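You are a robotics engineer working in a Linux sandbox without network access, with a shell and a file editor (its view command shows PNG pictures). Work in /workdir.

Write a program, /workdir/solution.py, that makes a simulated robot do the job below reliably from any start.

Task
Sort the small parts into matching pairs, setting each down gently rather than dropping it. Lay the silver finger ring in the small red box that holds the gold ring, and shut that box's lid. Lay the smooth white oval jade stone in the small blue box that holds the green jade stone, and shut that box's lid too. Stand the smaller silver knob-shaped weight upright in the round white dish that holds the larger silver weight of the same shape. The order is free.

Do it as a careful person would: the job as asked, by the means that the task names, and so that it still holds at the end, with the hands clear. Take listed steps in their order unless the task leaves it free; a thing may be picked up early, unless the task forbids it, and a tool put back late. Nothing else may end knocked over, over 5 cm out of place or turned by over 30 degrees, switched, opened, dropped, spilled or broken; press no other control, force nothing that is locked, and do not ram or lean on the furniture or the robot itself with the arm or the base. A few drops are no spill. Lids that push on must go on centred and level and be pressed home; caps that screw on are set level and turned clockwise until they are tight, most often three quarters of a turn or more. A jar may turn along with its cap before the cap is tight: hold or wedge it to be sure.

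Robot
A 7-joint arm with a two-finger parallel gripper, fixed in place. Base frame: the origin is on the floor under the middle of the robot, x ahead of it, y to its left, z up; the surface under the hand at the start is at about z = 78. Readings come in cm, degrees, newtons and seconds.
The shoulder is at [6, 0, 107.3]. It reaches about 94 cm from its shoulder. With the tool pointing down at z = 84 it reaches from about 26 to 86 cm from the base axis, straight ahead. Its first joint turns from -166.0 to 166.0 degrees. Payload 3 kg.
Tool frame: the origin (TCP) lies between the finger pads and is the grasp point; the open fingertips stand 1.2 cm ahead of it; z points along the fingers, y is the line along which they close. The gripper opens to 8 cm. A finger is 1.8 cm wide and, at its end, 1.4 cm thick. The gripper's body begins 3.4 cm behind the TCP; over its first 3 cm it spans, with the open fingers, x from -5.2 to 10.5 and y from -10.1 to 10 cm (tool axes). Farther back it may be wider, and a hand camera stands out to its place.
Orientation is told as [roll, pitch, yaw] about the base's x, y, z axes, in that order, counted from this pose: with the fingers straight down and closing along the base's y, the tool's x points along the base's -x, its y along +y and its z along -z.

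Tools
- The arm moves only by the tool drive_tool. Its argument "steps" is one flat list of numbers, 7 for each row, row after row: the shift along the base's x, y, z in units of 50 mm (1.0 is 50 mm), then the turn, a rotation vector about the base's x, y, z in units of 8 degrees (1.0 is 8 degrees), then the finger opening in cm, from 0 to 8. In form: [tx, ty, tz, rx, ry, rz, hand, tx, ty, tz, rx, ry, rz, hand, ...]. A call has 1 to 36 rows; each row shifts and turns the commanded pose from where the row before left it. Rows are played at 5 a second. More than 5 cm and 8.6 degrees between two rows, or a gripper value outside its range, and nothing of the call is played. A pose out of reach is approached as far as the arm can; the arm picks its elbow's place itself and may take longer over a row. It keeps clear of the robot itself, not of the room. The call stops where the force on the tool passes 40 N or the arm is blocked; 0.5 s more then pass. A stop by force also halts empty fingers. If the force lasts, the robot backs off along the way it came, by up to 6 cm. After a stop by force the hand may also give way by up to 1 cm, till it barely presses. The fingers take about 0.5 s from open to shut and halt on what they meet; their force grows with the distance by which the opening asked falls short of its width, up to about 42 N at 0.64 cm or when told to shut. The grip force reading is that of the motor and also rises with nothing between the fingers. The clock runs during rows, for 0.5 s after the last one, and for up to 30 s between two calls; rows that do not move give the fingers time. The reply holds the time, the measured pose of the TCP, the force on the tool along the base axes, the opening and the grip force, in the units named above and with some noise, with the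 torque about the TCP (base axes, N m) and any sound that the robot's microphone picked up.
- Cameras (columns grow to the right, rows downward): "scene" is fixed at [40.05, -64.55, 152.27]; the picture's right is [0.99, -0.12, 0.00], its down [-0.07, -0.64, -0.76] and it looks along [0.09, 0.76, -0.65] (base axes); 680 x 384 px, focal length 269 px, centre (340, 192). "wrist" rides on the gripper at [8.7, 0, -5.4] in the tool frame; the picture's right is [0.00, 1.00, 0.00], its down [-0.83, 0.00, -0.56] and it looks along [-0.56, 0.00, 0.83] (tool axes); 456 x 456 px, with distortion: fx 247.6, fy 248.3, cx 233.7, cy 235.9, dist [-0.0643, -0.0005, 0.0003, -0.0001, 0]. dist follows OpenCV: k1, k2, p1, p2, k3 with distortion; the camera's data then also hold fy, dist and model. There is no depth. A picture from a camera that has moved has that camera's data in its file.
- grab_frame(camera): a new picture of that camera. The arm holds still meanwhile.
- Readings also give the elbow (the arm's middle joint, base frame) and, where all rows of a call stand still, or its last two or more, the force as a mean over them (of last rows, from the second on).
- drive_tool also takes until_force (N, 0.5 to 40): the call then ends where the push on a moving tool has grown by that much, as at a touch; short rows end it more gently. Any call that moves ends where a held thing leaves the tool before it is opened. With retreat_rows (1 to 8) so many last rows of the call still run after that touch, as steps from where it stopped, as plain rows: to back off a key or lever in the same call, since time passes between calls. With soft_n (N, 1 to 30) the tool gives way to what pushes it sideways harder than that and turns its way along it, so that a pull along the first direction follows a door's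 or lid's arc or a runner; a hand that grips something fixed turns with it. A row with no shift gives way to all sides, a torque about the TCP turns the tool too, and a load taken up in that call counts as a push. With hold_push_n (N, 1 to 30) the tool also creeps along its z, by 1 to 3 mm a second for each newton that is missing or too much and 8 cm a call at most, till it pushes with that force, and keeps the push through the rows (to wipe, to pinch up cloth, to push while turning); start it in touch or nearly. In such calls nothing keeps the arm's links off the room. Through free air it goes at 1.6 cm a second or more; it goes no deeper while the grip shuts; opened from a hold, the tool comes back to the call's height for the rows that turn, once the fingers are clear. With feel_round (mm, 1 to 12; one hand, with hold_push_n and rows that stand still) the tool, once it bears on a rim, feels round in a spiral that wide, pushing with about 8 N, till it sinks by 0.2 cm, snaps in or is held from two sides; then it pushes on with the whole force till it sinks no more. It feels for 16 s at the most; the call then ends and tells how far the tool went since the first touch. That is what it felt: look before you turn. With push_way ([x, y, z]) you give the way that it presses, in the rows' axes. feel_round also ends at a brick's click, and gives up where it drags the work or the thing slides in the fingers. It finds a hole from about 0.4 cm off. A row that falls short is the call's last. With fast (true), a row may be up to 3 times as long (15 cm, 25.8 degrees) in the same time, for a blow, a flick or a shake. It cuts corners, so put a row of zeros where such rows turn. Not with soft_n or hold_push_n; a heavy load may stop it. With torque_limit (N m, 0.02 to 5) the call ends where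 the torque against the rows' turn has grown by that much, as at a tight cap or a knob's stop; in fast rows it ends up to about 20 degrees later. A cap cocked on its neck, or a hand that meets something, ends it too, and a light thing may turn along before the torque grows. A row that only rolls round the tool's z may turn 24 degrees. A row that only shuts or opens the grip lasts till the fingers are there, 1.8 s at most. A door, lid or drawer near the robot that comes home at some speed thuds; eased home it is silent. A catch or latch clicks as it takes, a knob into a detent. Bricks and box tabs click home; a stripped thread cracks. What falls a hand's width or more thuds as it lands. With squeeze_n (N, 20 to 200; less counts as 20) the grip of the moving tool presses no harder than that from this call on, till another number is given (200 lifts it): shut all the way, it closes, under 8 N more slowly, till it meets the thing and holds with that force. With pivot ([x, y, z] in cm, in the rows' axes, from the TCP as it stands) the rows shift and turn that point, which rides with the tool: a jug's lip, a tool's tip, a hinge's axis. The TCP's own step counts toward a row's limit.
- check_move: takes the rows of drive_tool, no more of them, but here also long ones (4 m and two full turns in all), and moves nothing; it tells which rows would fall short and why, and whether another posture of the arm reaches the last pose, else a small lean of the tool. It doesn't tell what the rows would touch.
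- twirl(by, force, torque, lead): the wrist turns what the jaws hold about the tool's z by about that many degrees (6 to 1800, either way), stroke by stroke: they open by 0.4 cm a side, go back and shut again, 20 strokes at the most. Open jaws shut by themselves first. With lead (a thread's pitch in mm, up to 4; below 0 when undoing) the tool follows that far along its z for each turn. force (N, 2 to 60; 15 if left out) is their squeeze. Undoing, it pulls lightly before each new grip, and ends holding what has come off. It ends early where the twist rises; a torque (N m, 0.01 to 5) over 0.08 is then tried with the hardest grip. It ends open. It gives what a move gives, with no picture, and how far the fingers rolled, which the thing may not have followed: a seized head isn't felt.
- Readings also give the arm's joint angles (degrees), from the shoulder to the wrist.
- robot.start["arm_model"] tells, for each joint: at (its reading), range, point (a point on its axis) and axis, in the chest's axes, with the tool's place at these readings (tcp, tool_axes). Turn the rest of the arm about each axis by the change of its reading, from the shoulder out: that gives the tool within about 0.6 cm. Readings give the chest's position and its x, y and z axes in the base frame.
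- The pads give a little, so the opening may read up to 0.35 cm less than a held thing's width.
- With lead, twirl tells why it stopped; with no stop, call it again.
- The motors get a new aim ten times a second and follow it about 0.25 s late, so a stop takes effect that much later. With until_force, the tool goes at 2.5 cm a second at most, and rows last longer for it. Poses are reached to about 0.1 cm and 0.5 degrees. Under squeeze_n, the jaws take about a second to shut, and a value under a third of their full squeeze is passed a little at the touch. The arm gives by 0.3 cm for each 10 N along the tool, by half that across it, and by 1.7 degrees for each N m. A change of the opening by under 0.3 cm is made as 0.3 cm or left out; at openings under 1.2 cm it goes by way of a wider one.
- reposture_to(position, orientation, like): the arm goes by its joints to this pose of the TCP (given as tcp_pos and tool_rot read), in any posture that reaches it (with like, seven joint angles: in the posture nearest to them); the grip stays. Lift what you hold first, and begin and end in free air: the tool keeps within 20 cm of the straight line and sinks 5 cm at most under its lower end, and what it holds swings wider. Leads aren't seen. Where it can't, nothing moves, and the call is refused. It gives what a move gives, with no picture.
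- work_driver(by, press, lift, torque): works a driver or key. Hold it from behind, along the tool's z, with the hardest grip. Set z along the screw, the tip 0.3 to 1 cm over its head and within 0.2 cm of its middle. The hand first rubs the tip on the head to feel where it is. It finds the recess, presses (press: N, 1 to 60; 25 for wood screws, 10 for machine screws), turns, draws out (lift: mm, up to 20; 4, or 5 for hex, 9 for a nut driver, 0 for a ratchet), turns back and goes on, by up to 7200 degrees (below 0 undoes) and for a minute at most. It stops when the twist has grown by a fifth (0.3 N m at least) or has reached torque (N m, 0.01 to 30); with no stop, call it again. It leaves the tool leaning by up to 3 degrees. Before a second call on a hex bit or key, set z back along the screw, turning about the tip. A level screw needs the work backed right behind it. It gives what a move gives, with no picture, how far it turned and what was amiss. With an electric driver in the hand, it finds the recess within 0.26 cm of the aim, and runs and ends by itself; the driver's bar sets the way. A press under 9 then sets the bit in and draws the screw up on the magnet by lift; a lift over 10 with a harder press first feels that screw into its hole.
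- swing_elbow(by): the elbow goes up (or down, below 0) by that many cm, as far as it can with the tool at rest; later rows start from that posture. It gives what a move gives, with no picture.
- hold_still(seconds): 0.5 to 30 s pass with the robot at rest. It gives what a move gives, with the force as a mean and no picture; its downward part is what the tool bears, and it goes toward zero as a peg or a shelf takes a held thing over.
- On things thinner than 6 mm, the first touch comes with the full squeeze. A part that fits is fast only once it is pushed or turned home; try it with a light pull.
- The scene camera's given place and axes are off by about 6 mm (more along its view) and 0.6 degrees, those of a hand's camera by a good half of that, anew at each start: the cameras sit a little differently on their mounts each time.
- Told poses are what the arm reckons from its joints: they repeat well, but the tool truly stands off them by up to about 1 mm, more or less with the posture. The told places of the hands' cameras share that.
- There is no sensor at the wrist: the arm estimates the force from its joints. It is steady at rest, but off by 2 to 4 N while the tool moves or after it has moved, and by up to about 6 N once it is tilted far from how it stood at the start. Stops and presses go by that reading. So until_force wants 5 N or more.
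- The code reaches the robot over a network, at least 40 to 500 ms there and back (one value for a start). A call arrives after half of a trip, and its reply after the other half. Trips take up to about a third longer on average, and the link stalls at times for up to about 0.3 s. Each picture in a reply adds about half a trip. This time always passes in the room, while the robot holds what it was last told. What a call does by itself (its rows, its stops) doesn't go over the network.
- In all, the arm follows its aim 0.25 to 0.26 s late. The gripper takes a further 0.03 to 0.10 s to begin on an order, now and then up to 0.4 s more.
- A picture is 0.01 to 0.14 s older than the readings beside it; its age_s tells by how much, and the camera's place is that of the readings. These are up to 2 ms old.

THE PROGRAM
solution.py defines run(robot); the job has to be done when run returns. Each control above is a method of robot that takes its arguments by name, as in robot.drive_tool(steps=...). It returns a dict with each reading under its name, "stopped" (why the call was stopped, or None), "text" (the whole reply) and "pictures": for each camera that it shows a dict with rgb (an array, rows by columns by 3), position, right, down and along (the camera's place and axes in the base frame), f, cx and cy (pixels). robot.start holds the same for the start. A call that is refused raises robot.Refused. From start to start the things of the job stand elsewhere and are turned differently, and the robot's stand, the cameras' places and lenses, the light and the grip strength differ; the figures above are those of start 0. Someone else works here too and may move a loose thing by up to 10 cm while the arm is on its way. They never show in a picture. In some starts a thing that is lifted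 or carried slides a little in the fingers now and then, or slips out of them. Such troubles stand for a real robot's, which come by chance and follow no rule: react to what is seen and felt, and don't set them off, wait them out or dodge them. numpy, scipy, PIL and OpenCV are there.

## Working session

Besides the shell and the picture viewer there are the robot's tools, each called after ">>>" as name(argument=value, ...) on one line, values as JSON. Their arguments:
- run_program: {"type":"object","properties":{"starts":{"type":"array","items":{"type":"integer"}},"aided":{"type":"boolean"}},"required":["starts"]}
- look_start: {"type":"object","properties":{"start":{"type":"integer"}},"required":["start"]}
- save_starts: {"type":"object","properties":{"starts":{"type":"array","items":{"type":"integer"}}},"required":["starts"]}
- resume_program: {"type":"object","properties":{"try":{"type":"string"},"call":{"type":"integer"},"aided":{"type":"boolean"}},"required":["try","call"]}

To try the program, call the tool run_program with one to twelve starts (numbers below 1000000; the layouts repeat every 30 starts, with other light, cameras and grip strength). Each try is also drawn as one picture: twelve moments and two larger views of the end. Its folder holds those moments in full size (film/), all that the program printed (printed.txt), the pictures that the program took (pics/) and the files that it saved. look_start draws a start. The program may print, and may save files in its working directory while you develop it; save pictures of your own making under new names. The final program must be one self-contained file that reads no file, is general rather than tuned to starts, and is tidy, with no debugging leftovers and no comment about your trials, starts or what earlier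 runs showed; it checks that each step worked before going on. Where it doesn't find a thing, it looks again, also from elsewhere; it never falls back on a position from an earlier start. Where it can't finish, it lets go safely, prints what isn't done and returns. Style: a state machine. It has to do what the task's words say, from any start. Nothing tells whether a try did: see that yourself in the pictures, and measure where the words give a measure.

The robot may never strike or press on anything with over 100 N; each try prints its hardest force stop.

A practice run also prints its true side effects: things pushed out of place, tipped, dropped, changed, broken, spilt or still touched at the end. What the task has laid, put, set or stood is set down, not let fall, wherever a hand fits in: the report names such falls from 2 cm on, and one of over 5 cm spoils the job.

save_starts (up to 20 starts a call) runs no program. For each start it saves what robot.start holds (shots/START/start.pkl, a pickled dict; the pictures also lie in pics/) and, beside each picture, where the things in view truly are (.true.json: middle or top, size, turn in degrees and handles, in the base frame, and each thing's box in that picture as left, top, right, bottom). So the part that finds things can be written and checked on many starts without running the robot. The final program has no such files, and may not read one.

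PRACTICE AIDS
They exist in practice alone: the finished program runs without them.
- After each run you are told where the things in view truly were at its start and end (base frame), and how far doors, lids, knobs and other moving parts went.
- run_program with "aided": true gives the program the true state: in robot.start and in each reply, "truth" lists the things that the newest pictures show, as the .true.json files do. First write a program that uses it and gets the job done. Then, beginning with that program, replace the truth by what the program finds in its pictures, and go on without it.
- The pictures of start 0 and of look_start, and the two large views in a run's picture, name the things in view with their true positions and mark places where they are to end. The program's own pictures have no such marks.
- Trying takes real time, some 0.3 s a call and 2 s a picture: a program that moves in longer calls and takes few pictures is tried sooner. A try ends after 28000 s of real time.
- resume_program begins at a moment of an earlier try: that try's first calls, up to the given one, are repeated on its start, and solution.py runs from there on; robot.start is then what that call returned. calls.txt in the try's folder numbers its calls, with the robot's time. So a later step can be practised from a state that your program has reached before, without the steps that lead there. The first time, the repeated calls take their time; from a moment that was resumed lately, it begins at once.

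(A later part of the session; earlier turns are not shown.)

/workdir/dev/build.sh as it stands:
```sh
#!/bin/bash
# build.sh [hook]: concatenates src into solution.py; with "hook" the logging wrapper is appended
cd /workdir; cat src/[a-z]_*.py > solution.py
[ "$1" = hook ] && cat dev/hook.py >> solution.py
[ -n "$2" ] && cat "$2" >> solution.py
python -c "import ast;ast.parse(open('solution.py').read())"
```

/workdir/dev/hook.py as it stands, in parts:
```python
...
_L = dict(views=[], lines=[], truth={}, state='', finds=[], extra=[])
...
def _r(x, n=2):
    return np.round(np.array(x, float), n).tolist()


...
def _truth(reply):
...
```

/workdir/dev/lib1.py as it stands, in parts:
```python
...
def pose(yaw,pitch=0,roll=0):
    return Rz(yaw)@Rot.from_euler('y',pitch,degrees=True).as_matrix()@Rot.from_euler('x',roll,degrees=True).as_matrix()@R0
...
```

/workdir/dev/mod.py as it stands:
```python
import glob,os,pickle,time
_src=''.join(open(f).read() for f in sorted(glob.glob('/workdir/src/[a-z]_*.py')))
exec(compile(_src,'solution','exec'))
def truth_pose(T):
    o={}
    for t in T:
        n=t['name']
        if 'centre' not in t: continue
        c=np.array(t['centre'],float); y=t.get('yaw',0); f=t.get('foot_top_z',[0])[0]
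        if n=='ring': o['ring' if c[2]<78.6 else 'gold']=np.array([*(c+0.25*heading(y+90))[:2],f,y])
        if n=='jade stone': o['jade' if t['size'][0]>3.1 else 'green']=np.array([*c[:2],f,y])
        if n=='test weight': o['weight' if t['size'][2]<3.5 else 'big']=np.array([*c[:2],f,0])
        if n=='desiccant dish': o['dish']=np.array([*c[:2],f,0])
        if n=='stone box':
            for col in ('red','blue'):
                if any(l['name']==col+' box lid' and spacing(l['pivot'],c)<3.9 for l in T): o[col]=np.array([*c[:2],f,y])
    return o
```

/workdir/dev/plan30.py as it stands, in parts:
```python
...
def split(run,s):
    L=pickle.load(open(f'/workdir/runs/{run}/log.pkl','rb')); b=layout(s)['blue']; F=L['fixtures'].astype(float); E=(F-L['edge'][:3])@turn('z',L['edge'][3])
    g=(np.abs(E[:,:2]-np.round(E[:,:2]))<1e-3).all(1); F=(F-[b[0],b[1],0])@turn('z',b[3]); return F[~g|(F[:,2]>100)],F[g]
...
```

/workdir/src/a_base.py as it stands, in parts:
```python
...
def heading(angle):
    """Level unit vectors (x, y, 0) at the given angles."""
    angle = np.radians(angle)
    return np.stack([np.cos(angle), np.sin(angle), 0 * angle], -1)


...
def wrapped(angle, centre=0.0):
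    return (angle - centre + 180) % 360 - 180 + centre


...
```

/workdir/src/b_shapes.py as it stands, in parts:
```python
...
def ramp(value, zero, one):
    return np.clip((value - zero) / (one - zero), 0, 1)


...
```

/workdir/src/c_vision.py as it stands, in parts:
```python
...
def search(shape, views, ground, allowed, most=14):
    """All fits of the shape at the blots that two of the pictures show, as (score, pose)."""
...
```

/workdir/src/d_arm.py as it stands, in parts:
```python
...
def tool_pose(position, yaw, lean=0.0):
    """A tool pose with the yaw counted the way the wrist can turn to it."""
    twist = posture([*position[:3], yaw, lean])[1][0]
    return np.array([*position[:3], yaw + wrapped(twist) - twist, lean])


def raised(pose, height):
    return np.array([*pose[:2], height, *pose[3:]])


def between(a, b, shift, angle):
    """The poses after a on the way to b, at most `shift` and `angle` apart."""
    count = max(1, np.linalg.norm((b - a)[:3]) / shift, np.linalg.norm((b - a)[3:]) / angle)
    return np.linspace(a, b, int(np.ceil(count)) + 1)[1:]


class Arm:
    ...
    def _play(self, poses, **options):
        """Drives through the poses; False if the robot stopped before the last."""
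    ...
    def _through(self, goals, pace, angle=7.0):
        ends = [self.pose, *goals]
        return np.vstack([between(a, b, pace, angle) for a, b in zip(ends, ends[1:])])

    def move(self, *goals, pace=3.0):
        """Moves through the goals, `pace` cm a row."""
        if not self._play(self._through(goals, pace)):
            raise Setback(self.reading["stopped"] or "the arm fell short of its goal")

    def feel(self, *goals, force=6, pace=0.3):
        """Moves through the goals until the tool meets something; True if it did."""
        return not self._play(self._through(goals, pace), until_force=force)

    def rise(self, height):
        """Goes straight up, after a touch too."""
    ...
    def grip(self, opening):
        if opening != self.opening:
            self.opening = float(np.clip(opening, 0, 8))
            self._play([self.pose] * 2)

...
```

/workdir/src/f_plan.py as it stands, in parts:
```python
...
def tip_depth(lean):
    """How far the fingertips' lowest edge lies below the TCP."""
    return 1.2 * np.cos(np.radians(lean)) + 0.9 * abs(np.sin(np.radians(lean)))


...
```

```bash
cd /workdir && for r in 2010 2165; do echo $r; awk '/grab_frame/{n++; printf "[%d:v%d] ", $1, n}' runs/038_start$r/calls.txt; echo; ls runs/038_start$r/pics/*wrist.png | xargs -n1 basename | awk '{printf "v%d=%s ", NR-1, substr($1,1,3)}'; echo; done
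python - <<'E'
import glob,re,numpy as np
# fingertip height at the ground touch of earlier logged picks
rows=[]
for f in sorted(glob.glob('runs/0[23]*/log.txt')):
    if int(f[5:8])<27: continue
    L=open(f).read().split('\n'); part=None
    for i,l in enumerate(L):
        if l.startswith('=='): part=l[3:].split(' cpu')[0]
        m=re.match(r'\s+#\d+ t\d+ drive (\d+) 6 \[(.*?)\] \[(.*?)\]',l)
        if m and part and part.startswith('pick') and 'weight' not in part:
            p=np.array(eval(m[2])); r=np.array(eval(m[3])); a=np.radians(abs(r[1]))
            m2=re.match(r'\s+#\d+ t\d+ drive (\d+)\s+\[(.*?)\]',L[i+1]); m3=re.search(r' w ([\d.]+)',L[i+2])
            if not m2: continue
            d=1.2*np.cos(a)+.9*np.sin(a)
            rows.append((part[5:],f[5:-8],round(p[2]-d,2),round(eval(m2[2])[2]-d,2),-r[1],round(r[2]),m3 and m3[1],p[1]))
for k in ('white jade','silver ring'):
    R=[r for r in rows if r[0]==k]; print(k,len(R)); print(np.sort([r[2] for r in R]))
for r in rows:
    if r[0]=='white jade': print(*r[1:], end=' | ')
E
```

```text
2010
[3:v1] [5:v2] [7:v3] [10:v4] [12:v5] [14:v6] [16:v7] [18:v8] [20:v9] [22:v10] [24:v11] [26:v12] [28:v13] [32:v14] [34:v15] [40:v16] [45:v17] [49:v18] [53:v19] [56:v20] [60:v21] [63:v22] [67:v23] [75:v24] [78:v25] [85:v26] [87:v27] [91:v28] [101:v29] [104:v30] [108:v31] [114:v32] [117:v33] [124:v34] [133:v35] [137:v36] [149:v37] [153:v38] [168:v39] [173:v40] [175:v41] [179:v42] [188:v43] [191:v44] [199:v45] [201:v46] [205:v47] [215:v48] 
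v0=000 v1=003 v2=006 v3=008 v4=013 v5=015 v6=018 v7=020 v8=022 v9=024 v10=027 v11=029 v12=032 v13=034 v14=039 v15=041 v16=049 v17=055 v18=060 v19=065 v20=069 v21=074 v22=077 v23=082 v24=092 v25=096 v26=104 v27=106 v28=111 v29=123 v30=126 v31=131 v32=138 v33=141 v34=149 v35=159 v36=164 v37=177 v38=182 v39=198 v40=204 v41=206 v42=211 v43=220 v44=224 v45=232 v46=234 v47=239 v48=250 
2165
[4:v1] [6:v2] [8:v3] [11:v4] [13:v5] [15:v6] [17:v7] [19:v8] [21:v9] [23:v10] [25:v11] [27:v12] [29:v13] [31:v14] [33:v15] [35:v16] [37:v17] [40:v18] [45:v19] [48:v20] [51:v21] [55:v22] [61:v23] [65:v24] [69:v25] [83:v26] [86:v27] [94:v28] [96:v29] [100:v30] [110:v31] [113:v32] [117:v33] [126:v34] [131:v35] [135:v36] [139:v37] [145:v38] [153:v39] [160:v40] [168:v41] [171:v42] [175:v43] [184:v44] [188:v45] [191:v46] [195:v47] [204:v48] [207:v49] [214:v50] [216:v51] [220:v52] [231:v53] 
v0=000 v1=005 v2=007 v3=009 v4=014 v5=017 v6=019 v7=021 v8=024 v9=026 v10=028 v11=031 v12=034 v13=036 v14=039 v15=041 v16=044 v17=046 v18=050 v19=057 v20=061 v21=065 v22=070 v23=077 v24=082 v25=087 v26=103 v27=107 v28=116 v29=119 v30=123 v31=134 v32=138 v33=142 v34=152 v35=158 v36=163 v37=167 v38=174 v39=183 v40=190 v41=199 v42=202 v43=207 v44=216 v45=221 v46=224 v47=229 v48=238 v49=241 v50=249 v51=251 v52=255 v53=267 
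white jade 0
[]
silver ring 0
[]
```

```bash
cd /workdir && grep -A32 "== pick white jade" runs/037_start994/log.txt | cut -c1-200 | head -40
```

```text
== pick white jade cpu 93
  plan 16.07 [25.48, 81.05, 79.87, 116.25, 15.0] 2.8
   #104 t238 call 5  [17.56, 68.62, 92.94] [-0.1, -7.2, 95.7] F [-2.7, 0.4, -0.5] w 7.99 0.1 q3 9.1 q7 -13.3  
   #105 t240 call 5  [25.5, 81.04, 93.13] [0.1, -15.0, 116.2] F [-1.4, 0.4, 1.3] w 7.99 0.1 q3 15.3 q7 -41.2  
   #106 look 31
  find white jade OK 1.11 tilt 0 [25.39, 81.19, 78.4, -38.44] next - err [-0.01, -0.11, 0.0, -6.44]
  find tray OK 0.64 tilt 0 [33.95, 78.53, 78.0, 0.0] next 0.19 err [-0.05, 0.03, 0.0, 0.0]
  plan 13.77 [25.53, 80.9, 79.87, 116.56, 15.0] 2.7
   #107 t242 call 1  [25.51, 80.89, 93.07] [-0.3, -15.2, 116.8] F [-2.4, -0.5, -0.8] w 7.99 0.0 q3 15.5 q7 -41.8  
   #108 t245 call 2  [25.48, 80.95, 92.95] [-0.2, -15.1, 116.7] F [-0.7, 0.3, 0.5] w 2.71 0.0 q3 15.4 q7 -41.7  
   #109 t249 call 17 8 [25.53, 80.88, 84.8] [-0.2, -15.1, 116.7] F [1.4, 0.6, 0.4] w 2.71 0.0 q3 15.2 q7 -42.6  
   #110 look 32
  still white jade True 0.57 [0.05, -0.06]
   #111 t251 call 4  [25.54, 80.86, 81.68] [-0.2, -15.1, 116.7] F [-0.1, 1.7, -0.7] w 2.71 0.0 q3 15.0 q7 -43.0  
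   #112 t254 call 18 6 [25.53, 80.84, 79.8] [-0.1, -15.1, 116.7] F [-1.4, 0.9, -0.1] w 2.71 0.2 q3 15.0 q7 -43.3 stopped in row 16: the force on the tool changed by as much  
   #113 t255 call 1  [25.45, 80.96, 79.89] [-0.2, -15.1, 116.7] F [0.4, 0.4, -1.1] w 2.71 0.0 q3 14.9 q7 -43.2  
   #114 t257 call 2  [25.46, 80.97, 79.91] [-0.2, -15.2, 116.3] F [-1.2, -0.3, 2.1] w 1.63 17.4 q3 14.8 q7 -42.7  
   #115 t258 call 3  [25.51, 80.95, 81.85] [-0.2, -15.2, 116.3] F [1.2, 0.1, -0.1] w 1.63 17.5 q3 15.0 q7 -42.4  
   #116 t260 call 6  [25.48, 80.97, 92.93] [0.1, -14.9, 116.2] F [-1.3, -0.5, 1.1] w 1.63 17.9 q3 16.0 q7 -41.0  
== place white jade cpu 96
  plan 7.44 [41.9, 57.69, 80.98, 90.0, 15.0] 0.0
   #117 t263 call 8  [33.71, 69.38, 92.99] [0.1, -14.8, 103.5] F [-2.1, -0.6, -0.2] w 1.63 17.5 q3 15.3 q7 -37.6  
   #118 t265 call 8  [41.88, 57.63, 92.93] [0.0, -15.1, 90.3] F [-1.1, 1.0, 0.8] w 1.63 16.8 q3 13.6 q7 -37.7  
   #119 look 33
  inhand [-0.36, -0.01, 0.12] tilt 0
  find blue box OK 0.69 tilt 105 [41.93, 59.03, 78.0, 0.0] next - err [-0.07, 0.03, 0.0, 0.0]
  find green jade OK 0.84 tilt 0 [40.88, 58.87, 78.4, 7.5] next - err [-0.12, -0.13, 0.0, 7.5]
  plan 7.32 [41.93, 57.72, 80.97, 90.0, 15.0] 0.0
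   #120 t266 call 1  [41.91, 57.73, 93.05] [-0.1, -15.1, 89.9] F [-0.6, 0.4, -1.4] w 1.63 18.2 q3 13.4 q7 -37.1  
   #121 t270 call 15 8 [42.01, 57.72, 85.97] [0.0, -15.1, 89.8] F [-1.6, -0.5, 1.2] w 1.63 17.6 q3 11.5 q7 -38.5  
   #122 look 34
  inhand [-0.4, -0.14, 0.14] tilt 0
  still blue box True 0.36 [-0.0, 0.06]
```

>>> resume_program(try="038_start2165", call=120, aided=true)

```text
start 2165: the program ran to its end; ended at 348 s after 5 calls; force stops 0; side effects: none; picture: runs/040_start2165/film.png
truly, at the start (base frame, cm): ring middle [10.7, 42.1, 78.4], turned 138.0 degrees; stone box middle [16.3, 56.8, 79.3], turned 157.0 degrees; red box lid middle [14.2, 51.9, 84.5], turned to 105.0 degrees (shut 0.0, open 105.0); jade stone middle [25.4, 76.3, 78.9], turned 148.0 degrees; stone box middle [42.0, 54.0, 79.3], turned 0.0 degrees; blue box lid middle [42.0, 59.3, 84.5], turned to 105.0 degrees (shut 0.0, open 105.0); test weight middle [68.2, 55.5, 79.6], turned -40.0 degrees; gel dish top [60.0, 54.0, 78.4], turned 0.0 degrees; zoom knob middle [-9.9, 65.9, 111.9], turned to 0.0 degrees (shut 0.0, open 180.0); ring middle [17.5, 56.5, 78.8], turned 157.0 degrees; focus knob middle [-14.8, 63.5, 97.7], turned to -0.8 degrees (shut -90.0, open 180.0); microscope lamp switch middle [-7.8, 59.4, 81.5], turned to -12.0 degrees (shut -12.0, open 12.0); microscope head middle [-16.1, 70.2, 112.2], slid to -0.0 (shut -0.6, open 1.2); test ticket middle [17.0, 73.5, 78.0], turned 3.0 degrees; gem microscope middle [-13.7, 75.5, 91.1], turned 0.0 degrees; amethyst stone middle [31.5, 70.9, 79.1], turned 7.0 degrees
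truly, at the end (base frame, cm): red box lid middle [16.5, 57.3, 81.4], turned to -0.0 degrees (shut 0.0, open 105.0); jade stone middle [25.2, 76.8, 78.9], turned 126.0 degrees; stone box middle [42.0, 54.0, 79.3], turned 0.0 degrees; blue box lid middle [42.0, 59.3, 84.5], turned to 105.0 degrees (shut 0.0, open 105.0); test weight middle [68.2, 55.5, 79.6], turned -40.0 degrees; gel dish top [60.0, 54.0, 78.4], turned 0.0 degrees; citrine stone middle [30.7, 75.8, 79.0], turned -165.0 degrees; amethyst stone middle [31.5, 71.0, 79.1], turned 7.0 degrees; sorting tray middle [34.0, 73.5, 78.6], turned 0.0 degrees; test ticket middle [17.0, 73.5, 78.0], turned 3.0 degrees; quartz stone middle [37.4, 75.7, 79.0], turned -118.0 degrees; ruby stone middle [36.4, 70.6, 79.0], turned 54.0 degrees; sapphire stone middle [42.5, 76.3, 78.9], turned -71.0 degrees; crumpled tissue middle [41.7, 84.1, 78.8]; turquoise stone middle [43.0, 71.2, 78.8], turned 101.0 degrees; reference mirror middle [50.0, 70.0, 79.0], turned 0.0 degrees
truly, parts that move: red box lid turns from 0 (shut) to 105 (open) degrees: 105 at the start, -0 to 105 on the way, -0 at the end; blue box lid turns from 0 (shut) to 105 (open) degrees: 105 at the start, 105 to 105 on the way, 105 at the end; zoom knob turns from 0 (shut) to 180 (open) degrees: 0 at the start, 0 to 0 on the way, 0 at the end; focus knob turns from -90 (shut) to 180 (open) degrees: -0.8 at the start, -0.8 to -0.8 on the way, -0.8 at the end; microscope lamp switch turns from -12 (shut) to 12 (open) degrees: -12 at the start, -12 to -12 on the way, -12 at the end; microscope head slides from -6 (shut) to 12 (open) mm: -0 at the start, -0 to -0 on the way, -0 at the end
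start {'tcp_pos': [25.64, 76.05, 79.86], 'tool_rot': [-0.1, -15.1, 121.4], 'contact_force': [1.2, 0.6, 0.2], 'gripper_width': 2.69} [25.64, 76.05, 79.86, 121.37, 15.1] tip 78.46697857205602
pad (np.float64(0.24905067434471018), np.float64(1.864372047926759))
start w 2.69 0.1 z 79.86 rel [0.42, 0.02, -1.46] skew 27 tilt 0 [1.2, 0.6, 0.2] [34.0, 73.5, 78.0, 0.0]
shut w 1.65 17.7 z 79.88 rel [0.8, -0.01, -1.48] skew 5 tilt 0 [0.6, 1.7, -0.8] [34.0, 73.5, 78.0, 0.0]
open w 2.85 0.0 z 79.88 rel [0.81, -0.0, -1.48] skew 5 tilt 0 [0.7, 1.5, -0.8] [34.0, 73.5, 78.0, 0.0]
```

>>> resume_program(try="038_start2010", call=156, aided=true)

```text
start 2010: the program ran to its end; ended at 375 s after 5 calls; force stops 0; side effects: none; picture: runs/041_start2010/film.png
truly, at the start (base frame, cm): ring middle [35.4, 52.1, 78.4], turned -166.0 degrees; stone box middle [20.8, 65.8, 79.3], turned 60.0 degrees; red box lid middle [16.2, 68.5, 84.5], turned to 105.0 degrees (shut 0.0, open 105.0); stone box middle [47.0, 59.0, 79.3], turned 0.0 degrees; blue box lid middle [47.0, 64.3, 84.5], turned to 105.0 degrees (shut 0.0, open 105.0); test weight middle [57.8, 61.2, 79.6], turned -152.0 degrees; gel dish top [65.0, 59.0, 78.4], turned 0.0 degrees; jade stone middle [46.0, 59.0, 78.9], turned 0.0 degrees; test weight middle [63.5, 59.0, 80.4], turned 0.0 degrees; desiccant dish middle [65.0, 59.0, 80.0], turned 0.0 degrees; turquoise stone middle [48.0, 76.2, 78.8], turned 101.0 degrees; reference mirror middle [55.0, 75.0, 79.0], turned 0.0 degrees
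truly, at the end (base frame, cm): stone box middle [20.9, 65.9, 79.3], turned 59.0 degrees; red box lid middle [21.3, 65.6, 81.4], turned to -0.0 degrees (shut 0.0, open 105.0); jade stone middle [30.9, 80.7, 78.9], turned 111.0 degrees; stone box middle [47.0, 59.0, 79.3], turned 0.0 degrees; blue box lid middle [47.0, 64.3, 84.5], turned to 105.0 degrees (shut 0.0, open 105.0); gel dish top [65.0, 59.1, 78.4], turned 1.0 degrees; citrine stone middle [35.6, 80.8, 79.0], turned -165.0 degrees; amethyst stone middle [36.4, 76.0, 79.1], turned 7.0 degrees; sorting tray middle [39.0, 78.5, 78.6], turned 0.0 degrees; test ticket middle [22.0, 78.5, 78.0], turned 3.0 degrees; crumpled tissue middle [46.7, 89.1, 78.8]; reference mirror middle [55.0, 75.0, 79.0], turned 0.0 degrees; balance middle [42.0, 105.0, 81.4], turned 0.0 degrees; jade bangle middle [58.0, 90.2, 78.6], turned 0.0 degrees; paper cup middle [5.7, 93.8, 81.5], turned 0.0 degrees; loupe middle [63.1, 82.3, 78.8], turned 12.0 degrees
truly, parts that move: red box lid turns from 0 (shut) to 105 (open) degrees: 105 at the start, -0 to 105 on the way, -0 at the end; blue box lid turns from 0 (shut) to 105 (open) degrees: 105 at the start, 105 to 105 on the way, 105 at the end; focus knob turns from -90 (shut) to 180 (open) degrees: -0.8 at the start, -0.8 to -0.8 on the way, -0.8 at the end; microscope head slides from -6 (shut) to 12 (open) mm: -0 at the start, -0 to -0 on the way, -0 at the end; diamond tester power button slides from 0 (shut) to 2 (open) mm: -0 at the start, -0 to -0 on the way, -0 at the end; balance cover turns from 0 (shut) to 105 (open) degrees: -0 at the start, -0 to -0 on the way, -0 at the end
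start {'tcp_pos': [31.21, 79.92, 79.89], 'tool_rot': [0.1, -15.1, 106.8], 'contact_force': [-0.8, -0.2, -1.3], 'gripper_width': 3.19} [31.21, 79.92, 79.89, 106.83, 15.1] tip 78.49697857205602
pad (np.float64(0.24905067434470995), np.float64(1.8643720479267587))
start w 3.19 0.1 z 79.89 rel [0.74, 0.1, -1.49] skew 19 tilt 0 [-0.8, -0.2, -1.3] [39.0, 78.5, 78.0, 0.0]
shut w 1.62 19.7 z 79.98 rel [0.79, -0.01, -1.58] skew 4 tilt 0 [-0.8, -0.4, -1.5] [39.0, 78.5, 78.0, 0.0]
open w 2.91 0.1 z 79.99 rel [0.79, -0.01, -1.59] skew 4 tilt 0 [-0.8, 0.0, -1.7] [39.0, 78.5, 78.0, 0.0]
```

```bash
cd /workdir && cat > dev/x7.py <<'E'


def run(robot):
    arm = Arm(robot); arm.opening = round(arm.width, 1)
    def jade():
        r = robot.grab_frame(camera='wrist'); _truth(r); _truth(arm.reading); return _L['truth']['jade'].copy(), _L['truth']['tray'].copy()
    def drag(goal, yaw, lean, opening, back):
        j, t = jade()
        arm.rise(83); arm.grip(opening)
        edge = 1.2 * np.sin(np.radians(lean)) - 0.9 * np.cos(np.radians(lean)) * np.sign(lean) * ramp(abs(lean), 0, 25)
        top = tool_pose([*(j[:3] - edge * heading(yaw))[:2], 79.5 + tip_depth(lean)], yaw, lean)
        arm.move(raised(top, 83)); arm.move(raised(top, top[2] + 0.8), pace=1.0)
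        hit = arm.feel(raised(top, top[2] - 0.6), pace=0.15)
        z, f0 = arm.pose[2], arm.reading['contact_force']
        shift = np.array([*(goal - j[:2]), 0, 0, 0])
        arm.move(raised(top, z - back), raised(top + shift, z - back), pace=0.4)
        f1 = arm.reading['contact_force']
        arm.rise(84); arm.grip(6)
        k, u = jade()
        print(f'yaw {yaw} lean {lean} o {opening} b {back} hit {hit} tip {z - tip_depth(lean):.2f} want', _r(shift[:2], 1), 'rel', round(wrapped(2*(np.degrees(np.arctan2(shift[1], shift[0])) - j[3]))/2), 'err', _r(k[:2] - goal, 1), 'dyaw', round(wrapped(k[3] - j[3])), 'tray', _r(u - t, 1), f0, f1, flush=True)
    A, B, C, D = np.array([26.3, 77.5]), np.array([25.6, 80.8]), np.array([27.5, 79.5]), np.array([25.3, 77.0])
    for opening in (0, 1.0):
        for back in (0.05, 0.15):
            for goal, yaw, lean in ((A, 90, 15), (B, 120, 5), (C, 120, 15), (D, 75, 15)):
                try:
                    drag(goal, yaw, lean, opening, back)
                except Setback as e:
                    print('setback', e); arm.rise(84)
E
dev/build.sh hook dev/x7.py
```

```text
(no output)
```

>>> resume_program(try="038_start2134", call=116, aided=true)

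```text
start 2134: the program ran to its end; ended at 607 s after 140 calls; force stops 0; side effects: none; picture: runs/042_start2134/film.png
truly, at the start (base frame, cm): ring middle [49.3, 53.3, 78.4], turned -63.0 degrees; stone box middle [8.6, 50.8, 79.3], turned -27.0 degrees; red box lid middle [11.1, 55.5, 84.5], turned to 105.0 degrees (shut 0.0, open 105.0); jade stone middle [25.4, 81.3, 78.9], turned 148.0 degrees; stone box middle [42.0, 59.0, 79.3], turned 0.0 degrees; blue box lid middle [42.0, 64.3, 84.5], turned to 105.0 degrees (shut 0.0, open 105.0); test weight middle [33.2, 67.5, 79.6], turned 154.0 degrees; gel dish top [60.0, 59.0, 78.4], turned 0.0 degrees; ring middle [7.4, 51.2, 78.8], turned -27.0 degrees; focus knob middle [-14.8, 68.5, 97.7], turned to -0.8 degrees (shut -90.0, open 180.0); microscope lamp switch middle [-7.8, 64.4, 81.5], turned to -12.0 degrees (shut -12.0, open 12.0); microscope head middle [-16.1, 75.2, 112.2], slid to -0.0 (shut -0.6, open 1.2); gem microscope middle [-13.7, 80.5, 91.1], turned 0.0 degrees
truly, at the end (base frame, cm): stone box middle [8.6, 50.8, 79.3], turned -27.0 degrees; red box lid middle [11.1, 55.5, 84.5], turned to 105.0 degrees (shut 0.0, open 105.0); jade stone middle [27.1, 79.5, 78.9], turned 145.0 degrees; stone box middle [42.0, 59.0, 79.3], turned 0.0 degrees; blue box lid middle [42.0, 64.3, 84.5], turned to 105.0 degrees (shut 0.0, open 105.0); gel dish top [60.0, 59.0, 78.4], turned 0.0 degrees; amethyst stone middle [31.5, 76.0, 79.1], turned 7.0 degrees; citrine stone middle [30.7, 80.8, 79.0], turned -165.0 degrees; test ticket middle [17.0, 78.5, 78.0], turned 3.0 degrees; sorting tray middle [34.0, 78.5, 78.6], turned 0.0 degrees; ruby stone middle [36.4, 75.6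, 79.0], turned 54.0 degrees; quartz stone middle [37.4, 80.7, 79.0], turned -118.0 degrees; sapphire stone middle [42.5, 81.3, 78.9], turned -71.0 degrees; turquoise stone middle [43.0, 76.2, 78.8], turned 101.0 degrees; crumpled tissue middle [41.7, 89.1, 78.8]; reference mirror middle [50.0, 75.0, 79.0], turned 0.0 degrees
truly, parts that move: red box lid turns from 0 (shut) to 105 (open) degrees: 105 at the start, 105 to 105 on the way, 105 at the end; blue box lid turns from 0 (shut) to 105 (open) degrees: 105 at the start, 105 to 105 on the way, 105 at the end; focus knob turns from -90 (shut) to 180 (open) degrees: -0.8 at the start, -0.8 to -0.8 on the way, -0.8 at the end; microscope lamp switch turns from -12 (shut) to 12 (open) degrees: -12 at the start, -12 to -12 on the way, -12 at the end; microscope head slides from -6 (shut) to 12 (open) mm: -0 at the start, -0 to -0 on the way, -0 at the end
yaw 90 lean 15 o 0 b 0.05 hit True tip 79.42 want [0.9, -3.8] rel -45 err [-0.9, 3.9] dyaw 0 tray [0.0, 0.0, 0.0, 0.0] [0.8, -1.7, 0.2] [2.0, -1.1, 0.1]
setback the arm fell short of its goal
yaw 120 lean 15 o 0 b 0.05 hit True tip 79.45 want [2.1, -1.9] rel -10 err [-2.1, 1.9] dyaw 0 tray [0.0, 0.0, 0.0, 0.0] [0.9, -1.1, 2.2] [1.5, -0.6, -0.7]
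yaw 75 lean 15 o 0 b 0.05 hit True tip 79.40 want [-0.1, -4.4] rel -59 err [0.2, 4.6] dyaw 0 tray [0.0, 0.0, 0.0, 0.0] [1.2, -2.5, 0.8] [3.2, 0.1, -0.6]
yaw 90 lean 15 o 0 b 0.15 hit False tip 79.10 want [0.8, -4.1] rel -47 err [-0.6, 3.6] dyaw -1 tray [0.0, 0.0, 0.0, 0.0] [3.6, 1.0, 5.1] [1.0, -1.1, -0.3]
setback the arm fell short of its goal
yaw 120 lean 15 o 0 b 0.15 hit True tip 79.47 want [1.8, -1.6] rel -9 err [0.0, 0.2] dyaw 0 tray [0.0, 0.0, 0.0, 0.0] [1.8, -0.6, 0.9] [1.7, -0.7, 2.2]
yaw 75 lean 15 o 0 b 0.15 hit True tip 79.45 want [-2.2, -2.7] rel 84 err [2.1, 2.6] dyaw 0 tray [0.0, 0.0, 0.0, 0.0] [3.6, -1.0, 1.3] [1.3, 0.2, -0.6]
yaw 90 lean 15 o 1.0 b 0.05 hit True tip 79.36 want [-1.1, -2.1] rel -85 err [-0.2, -0.1] dyaw 1 tray [0.0, 0.0, 0.0, 0.0] [0.6, -1.7, 1.4] [2.2, 0.5, 3.6]
setback the arm fell short of its goal
yaw 120 lean 15 o 1.0 b 0.05 hit False tip 79.06 want [1.7, 0.5] rel 50 err [-0.1, -0.1] dyaw 0 tray [0.0, 0.0, 0.0, 0.0] [1.0, 0.7, 5.5] [-1.1, -1.6, 7.4]
yaw 75 lean 15 o 1.0 b 0.05 hit True tip 79.38 want [-2.1, -2.4] rel 83 err [1.8, 2.2] dyaw 0 tray [0.0, 0.0, 0.0, 0.0] [1.8, -1.6, 1.9] [0.8, -0.3, 0.6]
yaw 90 lean 15 o 1.0 b 0.15 hit True tip 79.41 want [-0.8, -1.7] rel -81 err [0.1, 0.1] dyaw 0 tray [0.0, 0.0, 0.0, 0.0] [1.9, -1.2, 2.8] [2.3, 0.8, 2.6]
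setback the arm fell short of its goal
yaw 120 lean 15 o 1.0 b 0.15 hit True tip 79.33 want [1.6, 0.5] rel 52 err [-0.3, 0.0] dyaw 0 tray [0.0, 0.0, 0.0, 0.0] [2.2, -1.5, 1.0] [-0.1, 0.5, 3.2]
yaw 75 lean 15 o 1.0 b 0.15 hit True tip 79.38 want [-1.9, -2.5] rel 88 err [1.8, 2.5] dyaw 0 tray [0.0, 0.0, 0.0, 0.0] [2.6, -1.4, 2.4] [1.9, 0.5, -0.4]
```

```bash
cd /workdir && cat > dev/x7.py <<'E'


def run(robot):
    arm = Arm(robot); arm.opening = round(arm.width, 1)
    def jade():
        r = robot.grab_frame(camera='wrist'); _truth(r); _truth(arm.reading); return _L['truth']['jade'].copy(), _L['truth']['tray'].copy()
    def drag(goal, yaw, lean, spin, opening, back, push):
        j, t = jade()
        arm.rise(83); arm.grip(opening)
        edge = 1.2 * np.sin(np.radians(lean)) - 0.9 * np.cos(np.radians(lean)) * np.sign(lean) * ramp(abs(lean), 0, 25)
        def at(p, yaw): return tool_pose([*(p[:2] - edge * heading(yaw)[:2]), 79.5 + tip_depth(lean)], yaw, lean)
        top, end = at(j, yaw), at(goal, yaw + spin)
        arm.move(raised(top, 83)); arm.move(raised(top, top[2] + 0.8), pace=1.0)
        hit = arm.feel(raised(top, top[2] - 0.8), pace=0.15)
        z, f0 = arm.pose[2], arm.reading['contact_force']
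        if push:
            ok = arm._play(np.vstack([[raised(top, z)] * 5, between(raised(top, z), raised(end, z), 0.4, 4)]), hold_push_n=push)
        else:
            ok = arm._play(arm._through([raised(top, z - back), raised(end, z - back)], 0.4, 4))
        f1 = arm.reading['contact_force']; z1 = arm.reading['tcp_pos'][2]
        arm.rise(84); arm.grip(6)
        k, u = jade()
        shift = goal - j[:2]
        print(f'yaw {yaw} l {lean} o {opening} b {back} p {push} {hit} {ok} tip {z - tip_depth(lean):.2f} {z1 - tip_depth(lean):.2f} want', _r(shift[:2], 1), 'rel', round(wrapped(2*(np.degrees(np.arctan2(shift[1], shift[0])) - j[3]))/2), 'err', _r(k[:2] - goal, 1), 'dyaw', round(wrapped(k[3] - j[3])), '/', spin, 'tray', _r(np.abs(u - t).max(), 1), f0[2], f1[2], flush=True)
    A, B, C, D = np.array([26.0, 77.0]), np.array([25.6, 80.8]), np.array([27.5, 77.5]), np.array([25.6, 80.5])
    for opening, back, push in ((0, 0.3, 0), (0.9, 0.3, 0), (0, 0.45, 0), (0, 0, 6), (0.9, 0, 6)):
            for goal, yaw, lean, spin in ((A, 110, 15, -40), (B, 60, 15, 40), (C, 75, 15, 0), (D, 90, 20, 0)):
                try:
                    drag(goal, yaw, lean, spin, opening, back, push)
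                except Setback as e:
                    print('setback', e); arm.rise(84)
E
dev/build.sh hook dev/x7.py
```

```text
(no output)
```

>>> resume_program(try="038_start2134", call=116, aided=true)

```text
start 2134: the program ran to its end; ended at 721 s after 200 calls; force stops 0; side effects: none; picture: runs/043_start2134/film.png
truly, at the start (base frame, cm): ring middle [49.3, 53.3, 78.4], turned -63.0 degrees; stone box middle [8.6, 50.8, 79.3], turned -27.0 degrees; red box lid middle [11.1, 55.5, 84.5], turned to 105.0 degrees (shut 0.0, open 105.0); jade stone middle [25.4, 81.3, 78.9], turned 148.0 degrees; stone box middle [42.0, 59.0, 79.3], turned 0.0 degrees; blue box lid middle [42.0, 64.3, 84.5], turned to 105.0 degrees (shut 0.0, open 105.0); test weight middle [33.2, 67.5, 79.6], turned 154.0 degrees; gel dish top [60.0, 59.0, 78.4], turned 0.0 degrees; ring middle [7.4, 51.2, 78.8], turned -27.0 degrees; focus knob middle [-14.8, 68.5, 97.7], turned to -0.8 degrees (shut -90.0, open 180.0); microscope lamp switch middle [-7.8, 64.4, 81.5], turned to -12.0 degrees (shut -12.0, open 12.0); microscope head middle [-16.1, 75.2, 112.2], slid to -0.0 (shut -0.6, open 1.2); gem microscope middle [-13.7, 80.5, 91.1], turned 0.0 degrees
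truly, at the end (base frame, cm): stone box middle [8.6, 50.8, 79.3], turned -27.0 degrees; red box lid middle [11.1, 55.5, 84.5], turned to 105.0 degrees (shut 0.0, open 105.0); jade stone middle [25.6, 80.5, 78.9], turned 177.0 degrees; stone box middle [42.0, 59.0, 79.3], turned 0.0 degrees; blue box lid middle [42.0, 64.3, 84.5], turned to 105.0 degrees (shut 0.0, open 105.0); gel dish top [60.0, 59.0, 78.4], turned 0.0 degrees; citrine stone middle [30.7, 80.8, 79.0], turned -165.0 degrees; amethyst stone middle [31.5, 76.0, 79.1], turned 7.0 degrees; sorting tray middle [34.0, 78.5, 78.6], turned 0.0 degrees; test ticket middle [17.0, 78.5, 78.0], turned 3.0 degrees; quartz stone middle [37.4, 80.7, 79.0], turned -118.0 degrees; crumpled tissue middle [41.7, 89.1, 78.8]; tare button middle [42.5, 96.5, 82.4], slid to -0.0 (shut 0.0, open 0.2); reference mirror middle [50.0, 75.0, 79.0], turned 0.0 degrees; balance middle [37.0, 105.0, 81.4], turned 0.0 degrees; paper cup middle [0.7, 93.8, 81.5], turned 0.0 degrees
truly, parts that move: red box lid turns from 0 (shut) to 105 (open) degrees: 105 at the start, 105 to 105 on the way, 105 at the end; blue box lid turns from 0 (shut) to 105 (open) degrees: 105 at the start, 105 to 105 on the way, 105 at the end; focus knob turns from -90 (shut) to 180 (open) degrees: -0.8 at the start, -0.8 to -0.8 on the way, -0.8 at the end; microscope lamp switch turns from -12 (shut) to 12 (open) degrees: -12 at the start, -12 to -12 on the way, -12 at the end; microscope head slides from -6 (shut) to 12 (open) mm: -0 at the start, -0 to -0 on the way, -0 at the end; balance cover turns from 0 (shut) to 105 (open) degrees: -0 at the start, -0 to -0 on the way, -0 at the end; tare button slides from 0 (shut) to 2 (open) mm: -0 at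 the start, -0 to -0 on the way, -0 at the end
yaw 110 l 15 o 0 b 0.3 p 0 True True tip 79.45 79.37 want [0.6, -4.3] rel -50 err [0.0, 0.2] dyaw -35 / -40 tray 0.0 -0.2 2.6
yaw 60 l 15 o 0 b 0.3 p 0 True True tip 79.44 79.39 want [-0.4, 3.6] rel -17 err [0.2, 0.0] dyaw 39 / 40 tray 0.0 0.6 5.4
yaw 75 l 15 o 0 b 0.3 p 0 True True tip 79.41 79.21 want [1.7, -3.3] rel -35 err [-0.2, 0.8] dyaw 1 / 0 tray 0.0 -0.5 3.1
yaw 90 l 20 o 0 b 0.3 p 0 True True tip 79.48 79.44 want [-1.7, 2.2] rel -25 err [0.1, 0.1] dyaw -1 / 0 tray 0.0 0.6 3.9
yaw 110 l 15 o 0.9 b 0.3 p 0 True True tip 79.39 79.21 want [0.3, -3.6] rel -57 err [0.0, 0.8] dyaw -17 / -40 tray 0.0 -0.1 2.8
yaw 60 l 15 o 0.9 b 0.3 p 0 True True tip 79.39 79.30 want [-0.4, 3.0] rel -37 err [0.0, 0.1] dyaw 30 / 40 tray 0.0 -1.3 4.6
yaw 75 l 15 o 0.9 b 0.3 p 0 True True tip 79.37 79.03 want [1.9, -3.4] rel -46 err [-0.9, 2.4] dyaw 0 / 0 tray 0.0 -0.3 -2.4
yaw 90 l 20 o 0.9 b 0.3 p 0 True True tip 79.41 79.40 want [-1.0, 0.6] rel -16 err [0.0, -0.1] dyaw 0 / 0 tray 0.0 2.1 3.3
yaw 110 l 15 o 0 b 0.45 p 0 True True tip 79.43 79.01 want [0.4, -3.4] rel -68 err [-0.3, 3.1] dyaw -4 / -40 tray 0.0 2.1 -1.8
yaw 60 l 15 o 0 b 0.45 p 0 True True tip 79.44 79.40 want [-0.1, 0.7] rel -63 err [0.1, 0.1] dyaw 8 / 40 tray 0.0 1.6 5.3
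yaw 75 l 15 o 0 b 0.45 p 0 True True tip 79.45 79.27 want [1.8, -3.4] rel -51 err [-0.1, 0.5] dyaw 0 / 0 tray 0.0 1.1 5.9
yaw 90 l 20 o 0 b 0.45 p 0 True True tip 79.45 79.42 want [-1.8, 2.5] rel -43 err [0.0, 0.1] dyaw 0 / 0 tray 0.0 2.5 5.9
yaw 110 l 15 o 0 b 0 p 6 True True tip 79.43 79.42 want [0.4, -3.6] rel -73 err [0.0, 0.4] dyaw -39 / -40 tray 0.0 0.6 6.7
yaw 60 l 15 o 0 b 0 p 6 True True tip 79.42 79.39 want [-0.4, 3.4] rel -33 err [0.2, 0.1] dyaw 32 / 40 tray 0.0 1.5 4.8
yaw 75 l 15 o 0 b 0 p 6 True True tip 79.42 79.30 want [1.7, -3.4] rel -45 err [-0.2, 0.7] dyaw 0 / 0 tray 0.0 1.0 8.0
yaw 90 l 20 o 0 b 0 p 6 True True tip 79.47 79.42 want [-1.7, 2.3] rel -36 err [-0.1, 0.2] dyaw 1 / 0 tray 0.0 0.3 3.7
yaw 110 l 15 o 0.9 b 0 p 6 True False tip 79.39 78.79 want [0.5, -3.7] rel -65 err [0.1, 2.4] dyaw -7 / -40 tray 0.0 2.9 2.5
yaw 60 l 15 o 0.9 b 0 p 6 True True tip 79.38 79.33 want [-0.5, 1.4] rel -46 err [0.2, 0.2] dyaw 20 / 40 tray 0.0 0.4 3.9
yaw 75 l 15 o 0.9 b 0 p 6 True True tip 79.37 79.05 want [1.7, -3.5] rel -60 err [0.1, 1.6] dyaw 1 / 0 tray 0.0 1.3 5.2
yaw 90 l 20 o 0.9 b 0 p 6 True True tip 79.44 79.37 want [-2.0, 1.4] rel -32 err [0.0, 0.0] dyaw 0 / 0 tray 0.0 1.2 4.9
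```

```bash
cd /workdir && python - <<'E'
import glob,re,numpy as np
rows=[]
for f in sorted(glob.glob('runs/0[23]*/log.txt')):
    if int(f[5:8])<26: continue
    L=open(f).read().split('\n'); part=None
    for i,l in enumerate(L[:-2]):
        if l.startswith('=='): part=l[3:].split(' cpu')[0]
        m=re.match(r'\s+#\d+ t\d+ \w+ (\d+) 6 \[(.*?)\] \[(.*?)\]',l)
        if m and part and part.startswith('pick') and 'weight' not in part:
            p=np.array(eval(m[2])); r=np.array(eval(m[3])); a=np.radians(abs(r[1]))
            m2=re.match(r'\s+#\d+ t\d+ \w+ (\d+)\s+\[(.*?)\]',L[i+1]); m3=re.search(r' w ([\d.]+)',L[i+2])
            if not m2: continue
            d=1.2*np.cos(a)+.9*np.sin(a)
            rows.append((part[5:],f[5:-8],round(p[2]-d,2),round(eval(m2[2])[2]-d,2),-r[1],round(r[2]),m3 and m3[1],p[1]))
for k in ('white jade','silver ring'):
    R=[r for r in rows if r[0]==k]; print(k,len(R)); print('touch',np.sort([r[2] for r in R])); print('then',np.sort([r[3] for r in R]))
for r in rows:
    if r[0]=='white jade' and (r[2]>78.5 or r[2]<78.25): print(*r[1:])
E
cat dev/ed.py; cat dev/plan30.py
```

```text
white jade 57
touch [78.01 78.02 78.29 78.29 78.3  78.34 78.35 78.37 78.38 78.38 78.39 78.39
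 78.39 78.39 78.4  78.4  78.4  78.4  78.41 78.41 78.41 78.41 78.42 78.42
 78.42 78.42 78.42 78.43 78.43 78.43 78.43 78.43 78.43 78.43 78.43 78.43
 78.44 78.44 78.44 78.44 78.44 78.45 78.45 78.45 78.45 78.45 78.45 78.49
 78.49 78.49 78.5  78.5  78.51 78.51 78.53 78.57 78.64]
then [78.05 78.09 78.3  78.3  78.32 78.35 78.36 78.4  78.4  78.41 78.41 78.42
 78.42 78.42 78.43 78.43 78.43 78.43 78.43 78.43 78.43 78.43 78.43 78.43
 78.43 78.44 78.44 78.45 78.45 78.45 78.46 78.46 78.46 78.47 78.47 78.48
 78.48 78.48 78.49 78.5  78.5  78.5  78.5  78.5  78.51 78.51 78.52 78.52
 78.54 78.55 78.55 78.56 78.59 78.6  78.64 78.69 78.76]
silver ring 52
touch [77.9  77.95 77.96 77.98 77.99 77.99 78.   78.   78.   78.01 78.01 78.01
 78.01 78.01 78.02 78.02 78.02 78.02 78.02 78.02 78.03 78.03 78.03 78.03
 78.03 78.03 78.03 78.04 78.04 78.04 78.04 78.04 78.04 78.04 78.04 78.05
 78.05 78.05 78.05 78.05 78.05 78.06 78.06 78.06 78.06 78.06 78.06 78.08
 78.08 78.09 78.12 78.14]
then [77.98 78.   78.04 78.04 78.04 78.05 78.06 78.06 78.07 78.07 78.08 78.08
 78.08 78.09 78.09 78.09 78.09 78.09 78.09 78.09 78.1  78.1  78.11 78.11
 78.12 78.12 78.12 78.12 78.12 78.12 78.12 78.13 78.13 78.13 78.13 78.13
 78.13 78.14 78.14 78.15 78.15 78.15 78.15 78.16 78.16 78.17 78.17 78.17
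 78.19 78.21 78.22 78.24]
027_start66 78.01 78.05 15.1 124 1.75 44.49
027_start67 78.02 78.09 10.1 95 1.71 51.82
028_start51 78.57 78.69 -40.0 -65 None 81.52
028_start90 78.64 78.76 -40.3 -61 None 81.57
028_start98 78.53 78.52 15.0 118 1.65 81.13
030_start135 78.51 78.55 15.0 122 1.65 81.07
037_start1004 78.51 78.64 -15.3 33 1.74 -20.53
def sub(p,a,b):
    p='/workdir/src/'+[f for f in __import__('os').listdir('/workdir/src') if f.startswith(p+'_')][0]
    s=open(p).read(); assert s.count(a)==1,(p,s.count(a),a); open(p,'w').write(s.replace(a,b))
def block_(p,start,end,new):
    p='/workdir/src/'+[f for f in __import__('os').listdir('/workdir/src') if f.startswith(p+'_')][0]
    s=open(p).read(); assert s.count(start)==1,(p,start); i=s.index(start); j=s.index(end,i) if end else len(s); open(p,'w').write(s[:i]+new+s[j:])
"""offline planner test on true layouts: plan30.py [layouts]"""
import sys,json
exec(open('/workdir/dev/mod.py').read())
def layout(s):
    th={}
    for c in ('scene','wrist'):
        for t in json.load(open(f'/workdir/shots/{s}/pics/000_{c}.true.json'))['things']:
            th[(t['name'],tuple(t.get('centre',t.get('top'))))]=t
    o=truth_pose(list(th.values())); b=o['blue']
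    def at(u,v,z,y): return np.array([*placed([u,v,0],b)[:2],z,b[3]+y])
    o['jade']=at(-16.6,22.3,78.4,148); o['tray']=at(-8,19.5,78,0); o['dish']=at(18,0,78,0); o['big']=at(16.5,0,78.4,0); o['green']=at(-1,0,78.4,0)
    o['gold']=np.array([*placed([-1.15,.05,0],o['red'])[:2],78.4,o['red'][3]])
    o.setdefault('ring',at(-20,-8,78,0))
    return o
_L=pickle.load(open('/workdir/runs/018_start17/log.pkl','rb'))
_F=_L['fixtures']-[37,54,0]; _g=np.abs(_F-np.round(_F*1)/1)
def split(run,s):
    L=pickle.load(open(f'/workdir/runs/{run}/log.pkl','rb')); b=layout(s)['blue']; F=L['fixtures'].astype(float); E=(F-L['edge'][:3])@turn('z',L['edge'][3])
    g=(np.abs(E[:,:2]-np.round(E[:,:2]))<1e-3).all(1); F=(F-[b[0],b[1],0])@turn('z',b[3]); return F[~g|(F[:,2]>100)],F[g]
FIX,SHAD=split('018_start0',0)
_o=layout(0); FIX=FIX[spacing(placed(FIX,[*_o['blue'][:2],0,_o['blue'][3]]),_o['weight'])>2]
NAMES = {'red box': 'red', 'blue box': 'blue', 'white dish': 'dish', 'silver ring': 'ring', 'small weight': 'weight','white jade': 'jade', 'green jade': 'green', 'gold ring': 'gold', 'large weight': 'big', 'tray': 'tray'}
def sorter(s):
    o=layout(s); S=Sorter.__new__(Sorter); S.scene=Scene(); S.job=None
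    class A: pass
    S.arm=A(); S.arm.load=None; b=o['blue']
    S.arm.pose=tool_pose(raised(placed([-10,-5,0],b),93),b[3]+90)
    for t in S.scene.things: t.pose=o[NAMES[t.name]].copy(); t.shape=t.shapes[0]
    S.scene.fixtures=placed(FIX,[b[0],b[1],0,b[3]]); S.scene.shadows=placed(SHAD,[b[0],b[1],0,b[3]]); S.scene.edge=np.array([*placed([0,-14,0],b),b[3]])
    S.scene.bare=placed(lattice(span(-40,10,3),[-5,-2],[0]),b)
    return S,o
def show(p): return 'None' if p.pose is None else f"{p.cost:5.1f} tw{posture(p.pose)[1][0]+45:5.0f} L{p.pose[4]:3.0f} r{posture(p.pose)[0][0]:.1f}"
if __name__=='__main__':
  for s in [int(a) for a in sys.argv[1:]] or range(30):
    S,o=sorter(s); jobs=list(S.scene.pairings); out=[]
    while jobs:
        plans=[S.plan_pick(j) for j in jobs]; i=int(np.argmin([p.cost+12*(not j.has_lid) for p,j in zip(plans,jobs)])); j=jobs.pop(i); p=plans[i]
        if p.pose is None:
            g=min(S.planner().grasp(j.part,l,g,[]) for l in LEANS for g in j.part.shape.grips); out.append(f"  {j.part.name:12s} FAIL grasp {show(g)}"); continue
        load=held_points(j.part,p.pose); sk=wrapped(2*(j.part.pose[3]-p.pose[3]))/2; j.part.pose=None
        r=S.plan_place(j,load,round(p.pose[4])); t=f"  {j.part.name:12s} pick {show(p)} z{p.pose[2]:.1f} sk{sk:4.0f} o{p.opening} | place {show(r)} z{r.pose[2]:.1f}"
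        if j.has_lid:
            j.mate.pose=None; l=S.planner().lid_push(j.holder); t+=' | lid '+show(l); j.holder.shape=j.holder.shapes[1]
        out.append(t)
    print(s); print('\n'.join(out),flush=True)
```

```bash
cd /workdir && cat > dev/x7.py <<'E'


def run(robot):
    arm = Arm(robot); arm.opening = round(arm.width, 1)
    def jade():
        r = robot.grab_frame(camera='wrist'); _truth(r); _truth(arm.reading); return _L['truth']['jade'].copy(), _L['truth']['tray'].copy()
    def drag(goal, yaw, lean, beyond, side, say):
        j, t = jade()
        spin = np.clip(wrapped(2 * (goal[2] - j[3])) / 2, -50, 50)
        arm.rise(83); arm.grip(0)
        edge = 1.2 * np.sin(np.radians(lean)) - 0.9 * np.cos(np.radians(lean)) * np.sign(lean) * ramp(abs(lean), 0, 15) - beyond
        def at(p, yaw): return tool_pose([*(p[:2] - edge * heading(yaw)[:2] + side * heading(yaw + 90)[:2]), 79.5 + tip_depth(lean)], yaw, lean)
        top, end = at(j, yaw), at(goal, yaw + spin)
        arm.move(raised(top, 83)); arm.move(raised(top, top[2] + 0.8), pace=1.0)
        hit = arm.feel(raised(top, top[2] - 0.8), pace=0.15)
        z = arm.pose[2]
        ok = arm._play(arm._through([raised(top, z - 0.3), raised(end, z - 0.3)], 0.4, 4))
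        f1 = arm.reading['contact_force']; z1 = arm.reading['tcp_pos'][2]
        arm.rise(84); arm.grip(6)
        k, u = jade()
        print(say, f'yaw {yaw} l {lean} beyond {beyond} side {side} {hit} {ok} tip {z - tip_depth(lean):.2f} {z1 - tip_depth(lean):.2f} from', _r(j[[0, 1, 3]], 1), 'err', _r(k[:2] - goal[:2], 1), 'dyaw', round(wrapped(k[3] - j[3])), '/', round(spin), 'tray', _r(np.abs(u - t).max(), 1), f1[2], flush=True) if say else 0
    for yaw, lean, beyond, side in ((90, 15, -0.2, 0), (90, 15, 0, 0), (90, 15, 0.2, 0), (90, 15, 0.4, 0), (90, 15, 0.15, 0.3), (90, 10, -0.2, 0), (90, 10, 0, 0), (90, 10, 0.2, 0), (90, 10, 0.4, 0), (120, 15, 0.15, 0), (60, 15, 0.15, 0), (90, 25, 0.15, 0), (-75, -15, -0.15, 0)):
        try:
            drag(np.array([26.2, 77.3, 103]), yaw, lean, beyond, side, 'out')
            drag(np.array([25.4, 81.2, 148]), 60 if yaw > 0 else -100, 15 if yaw > 0 else -15, -0.3 * np.sign(yaw), 0, '')
        except Setback as e:
            print('setback', yaw, lean, e); arm.rise(84)
E
dev/build.sh hook dev/x7.py
```

```text
(no output)
```

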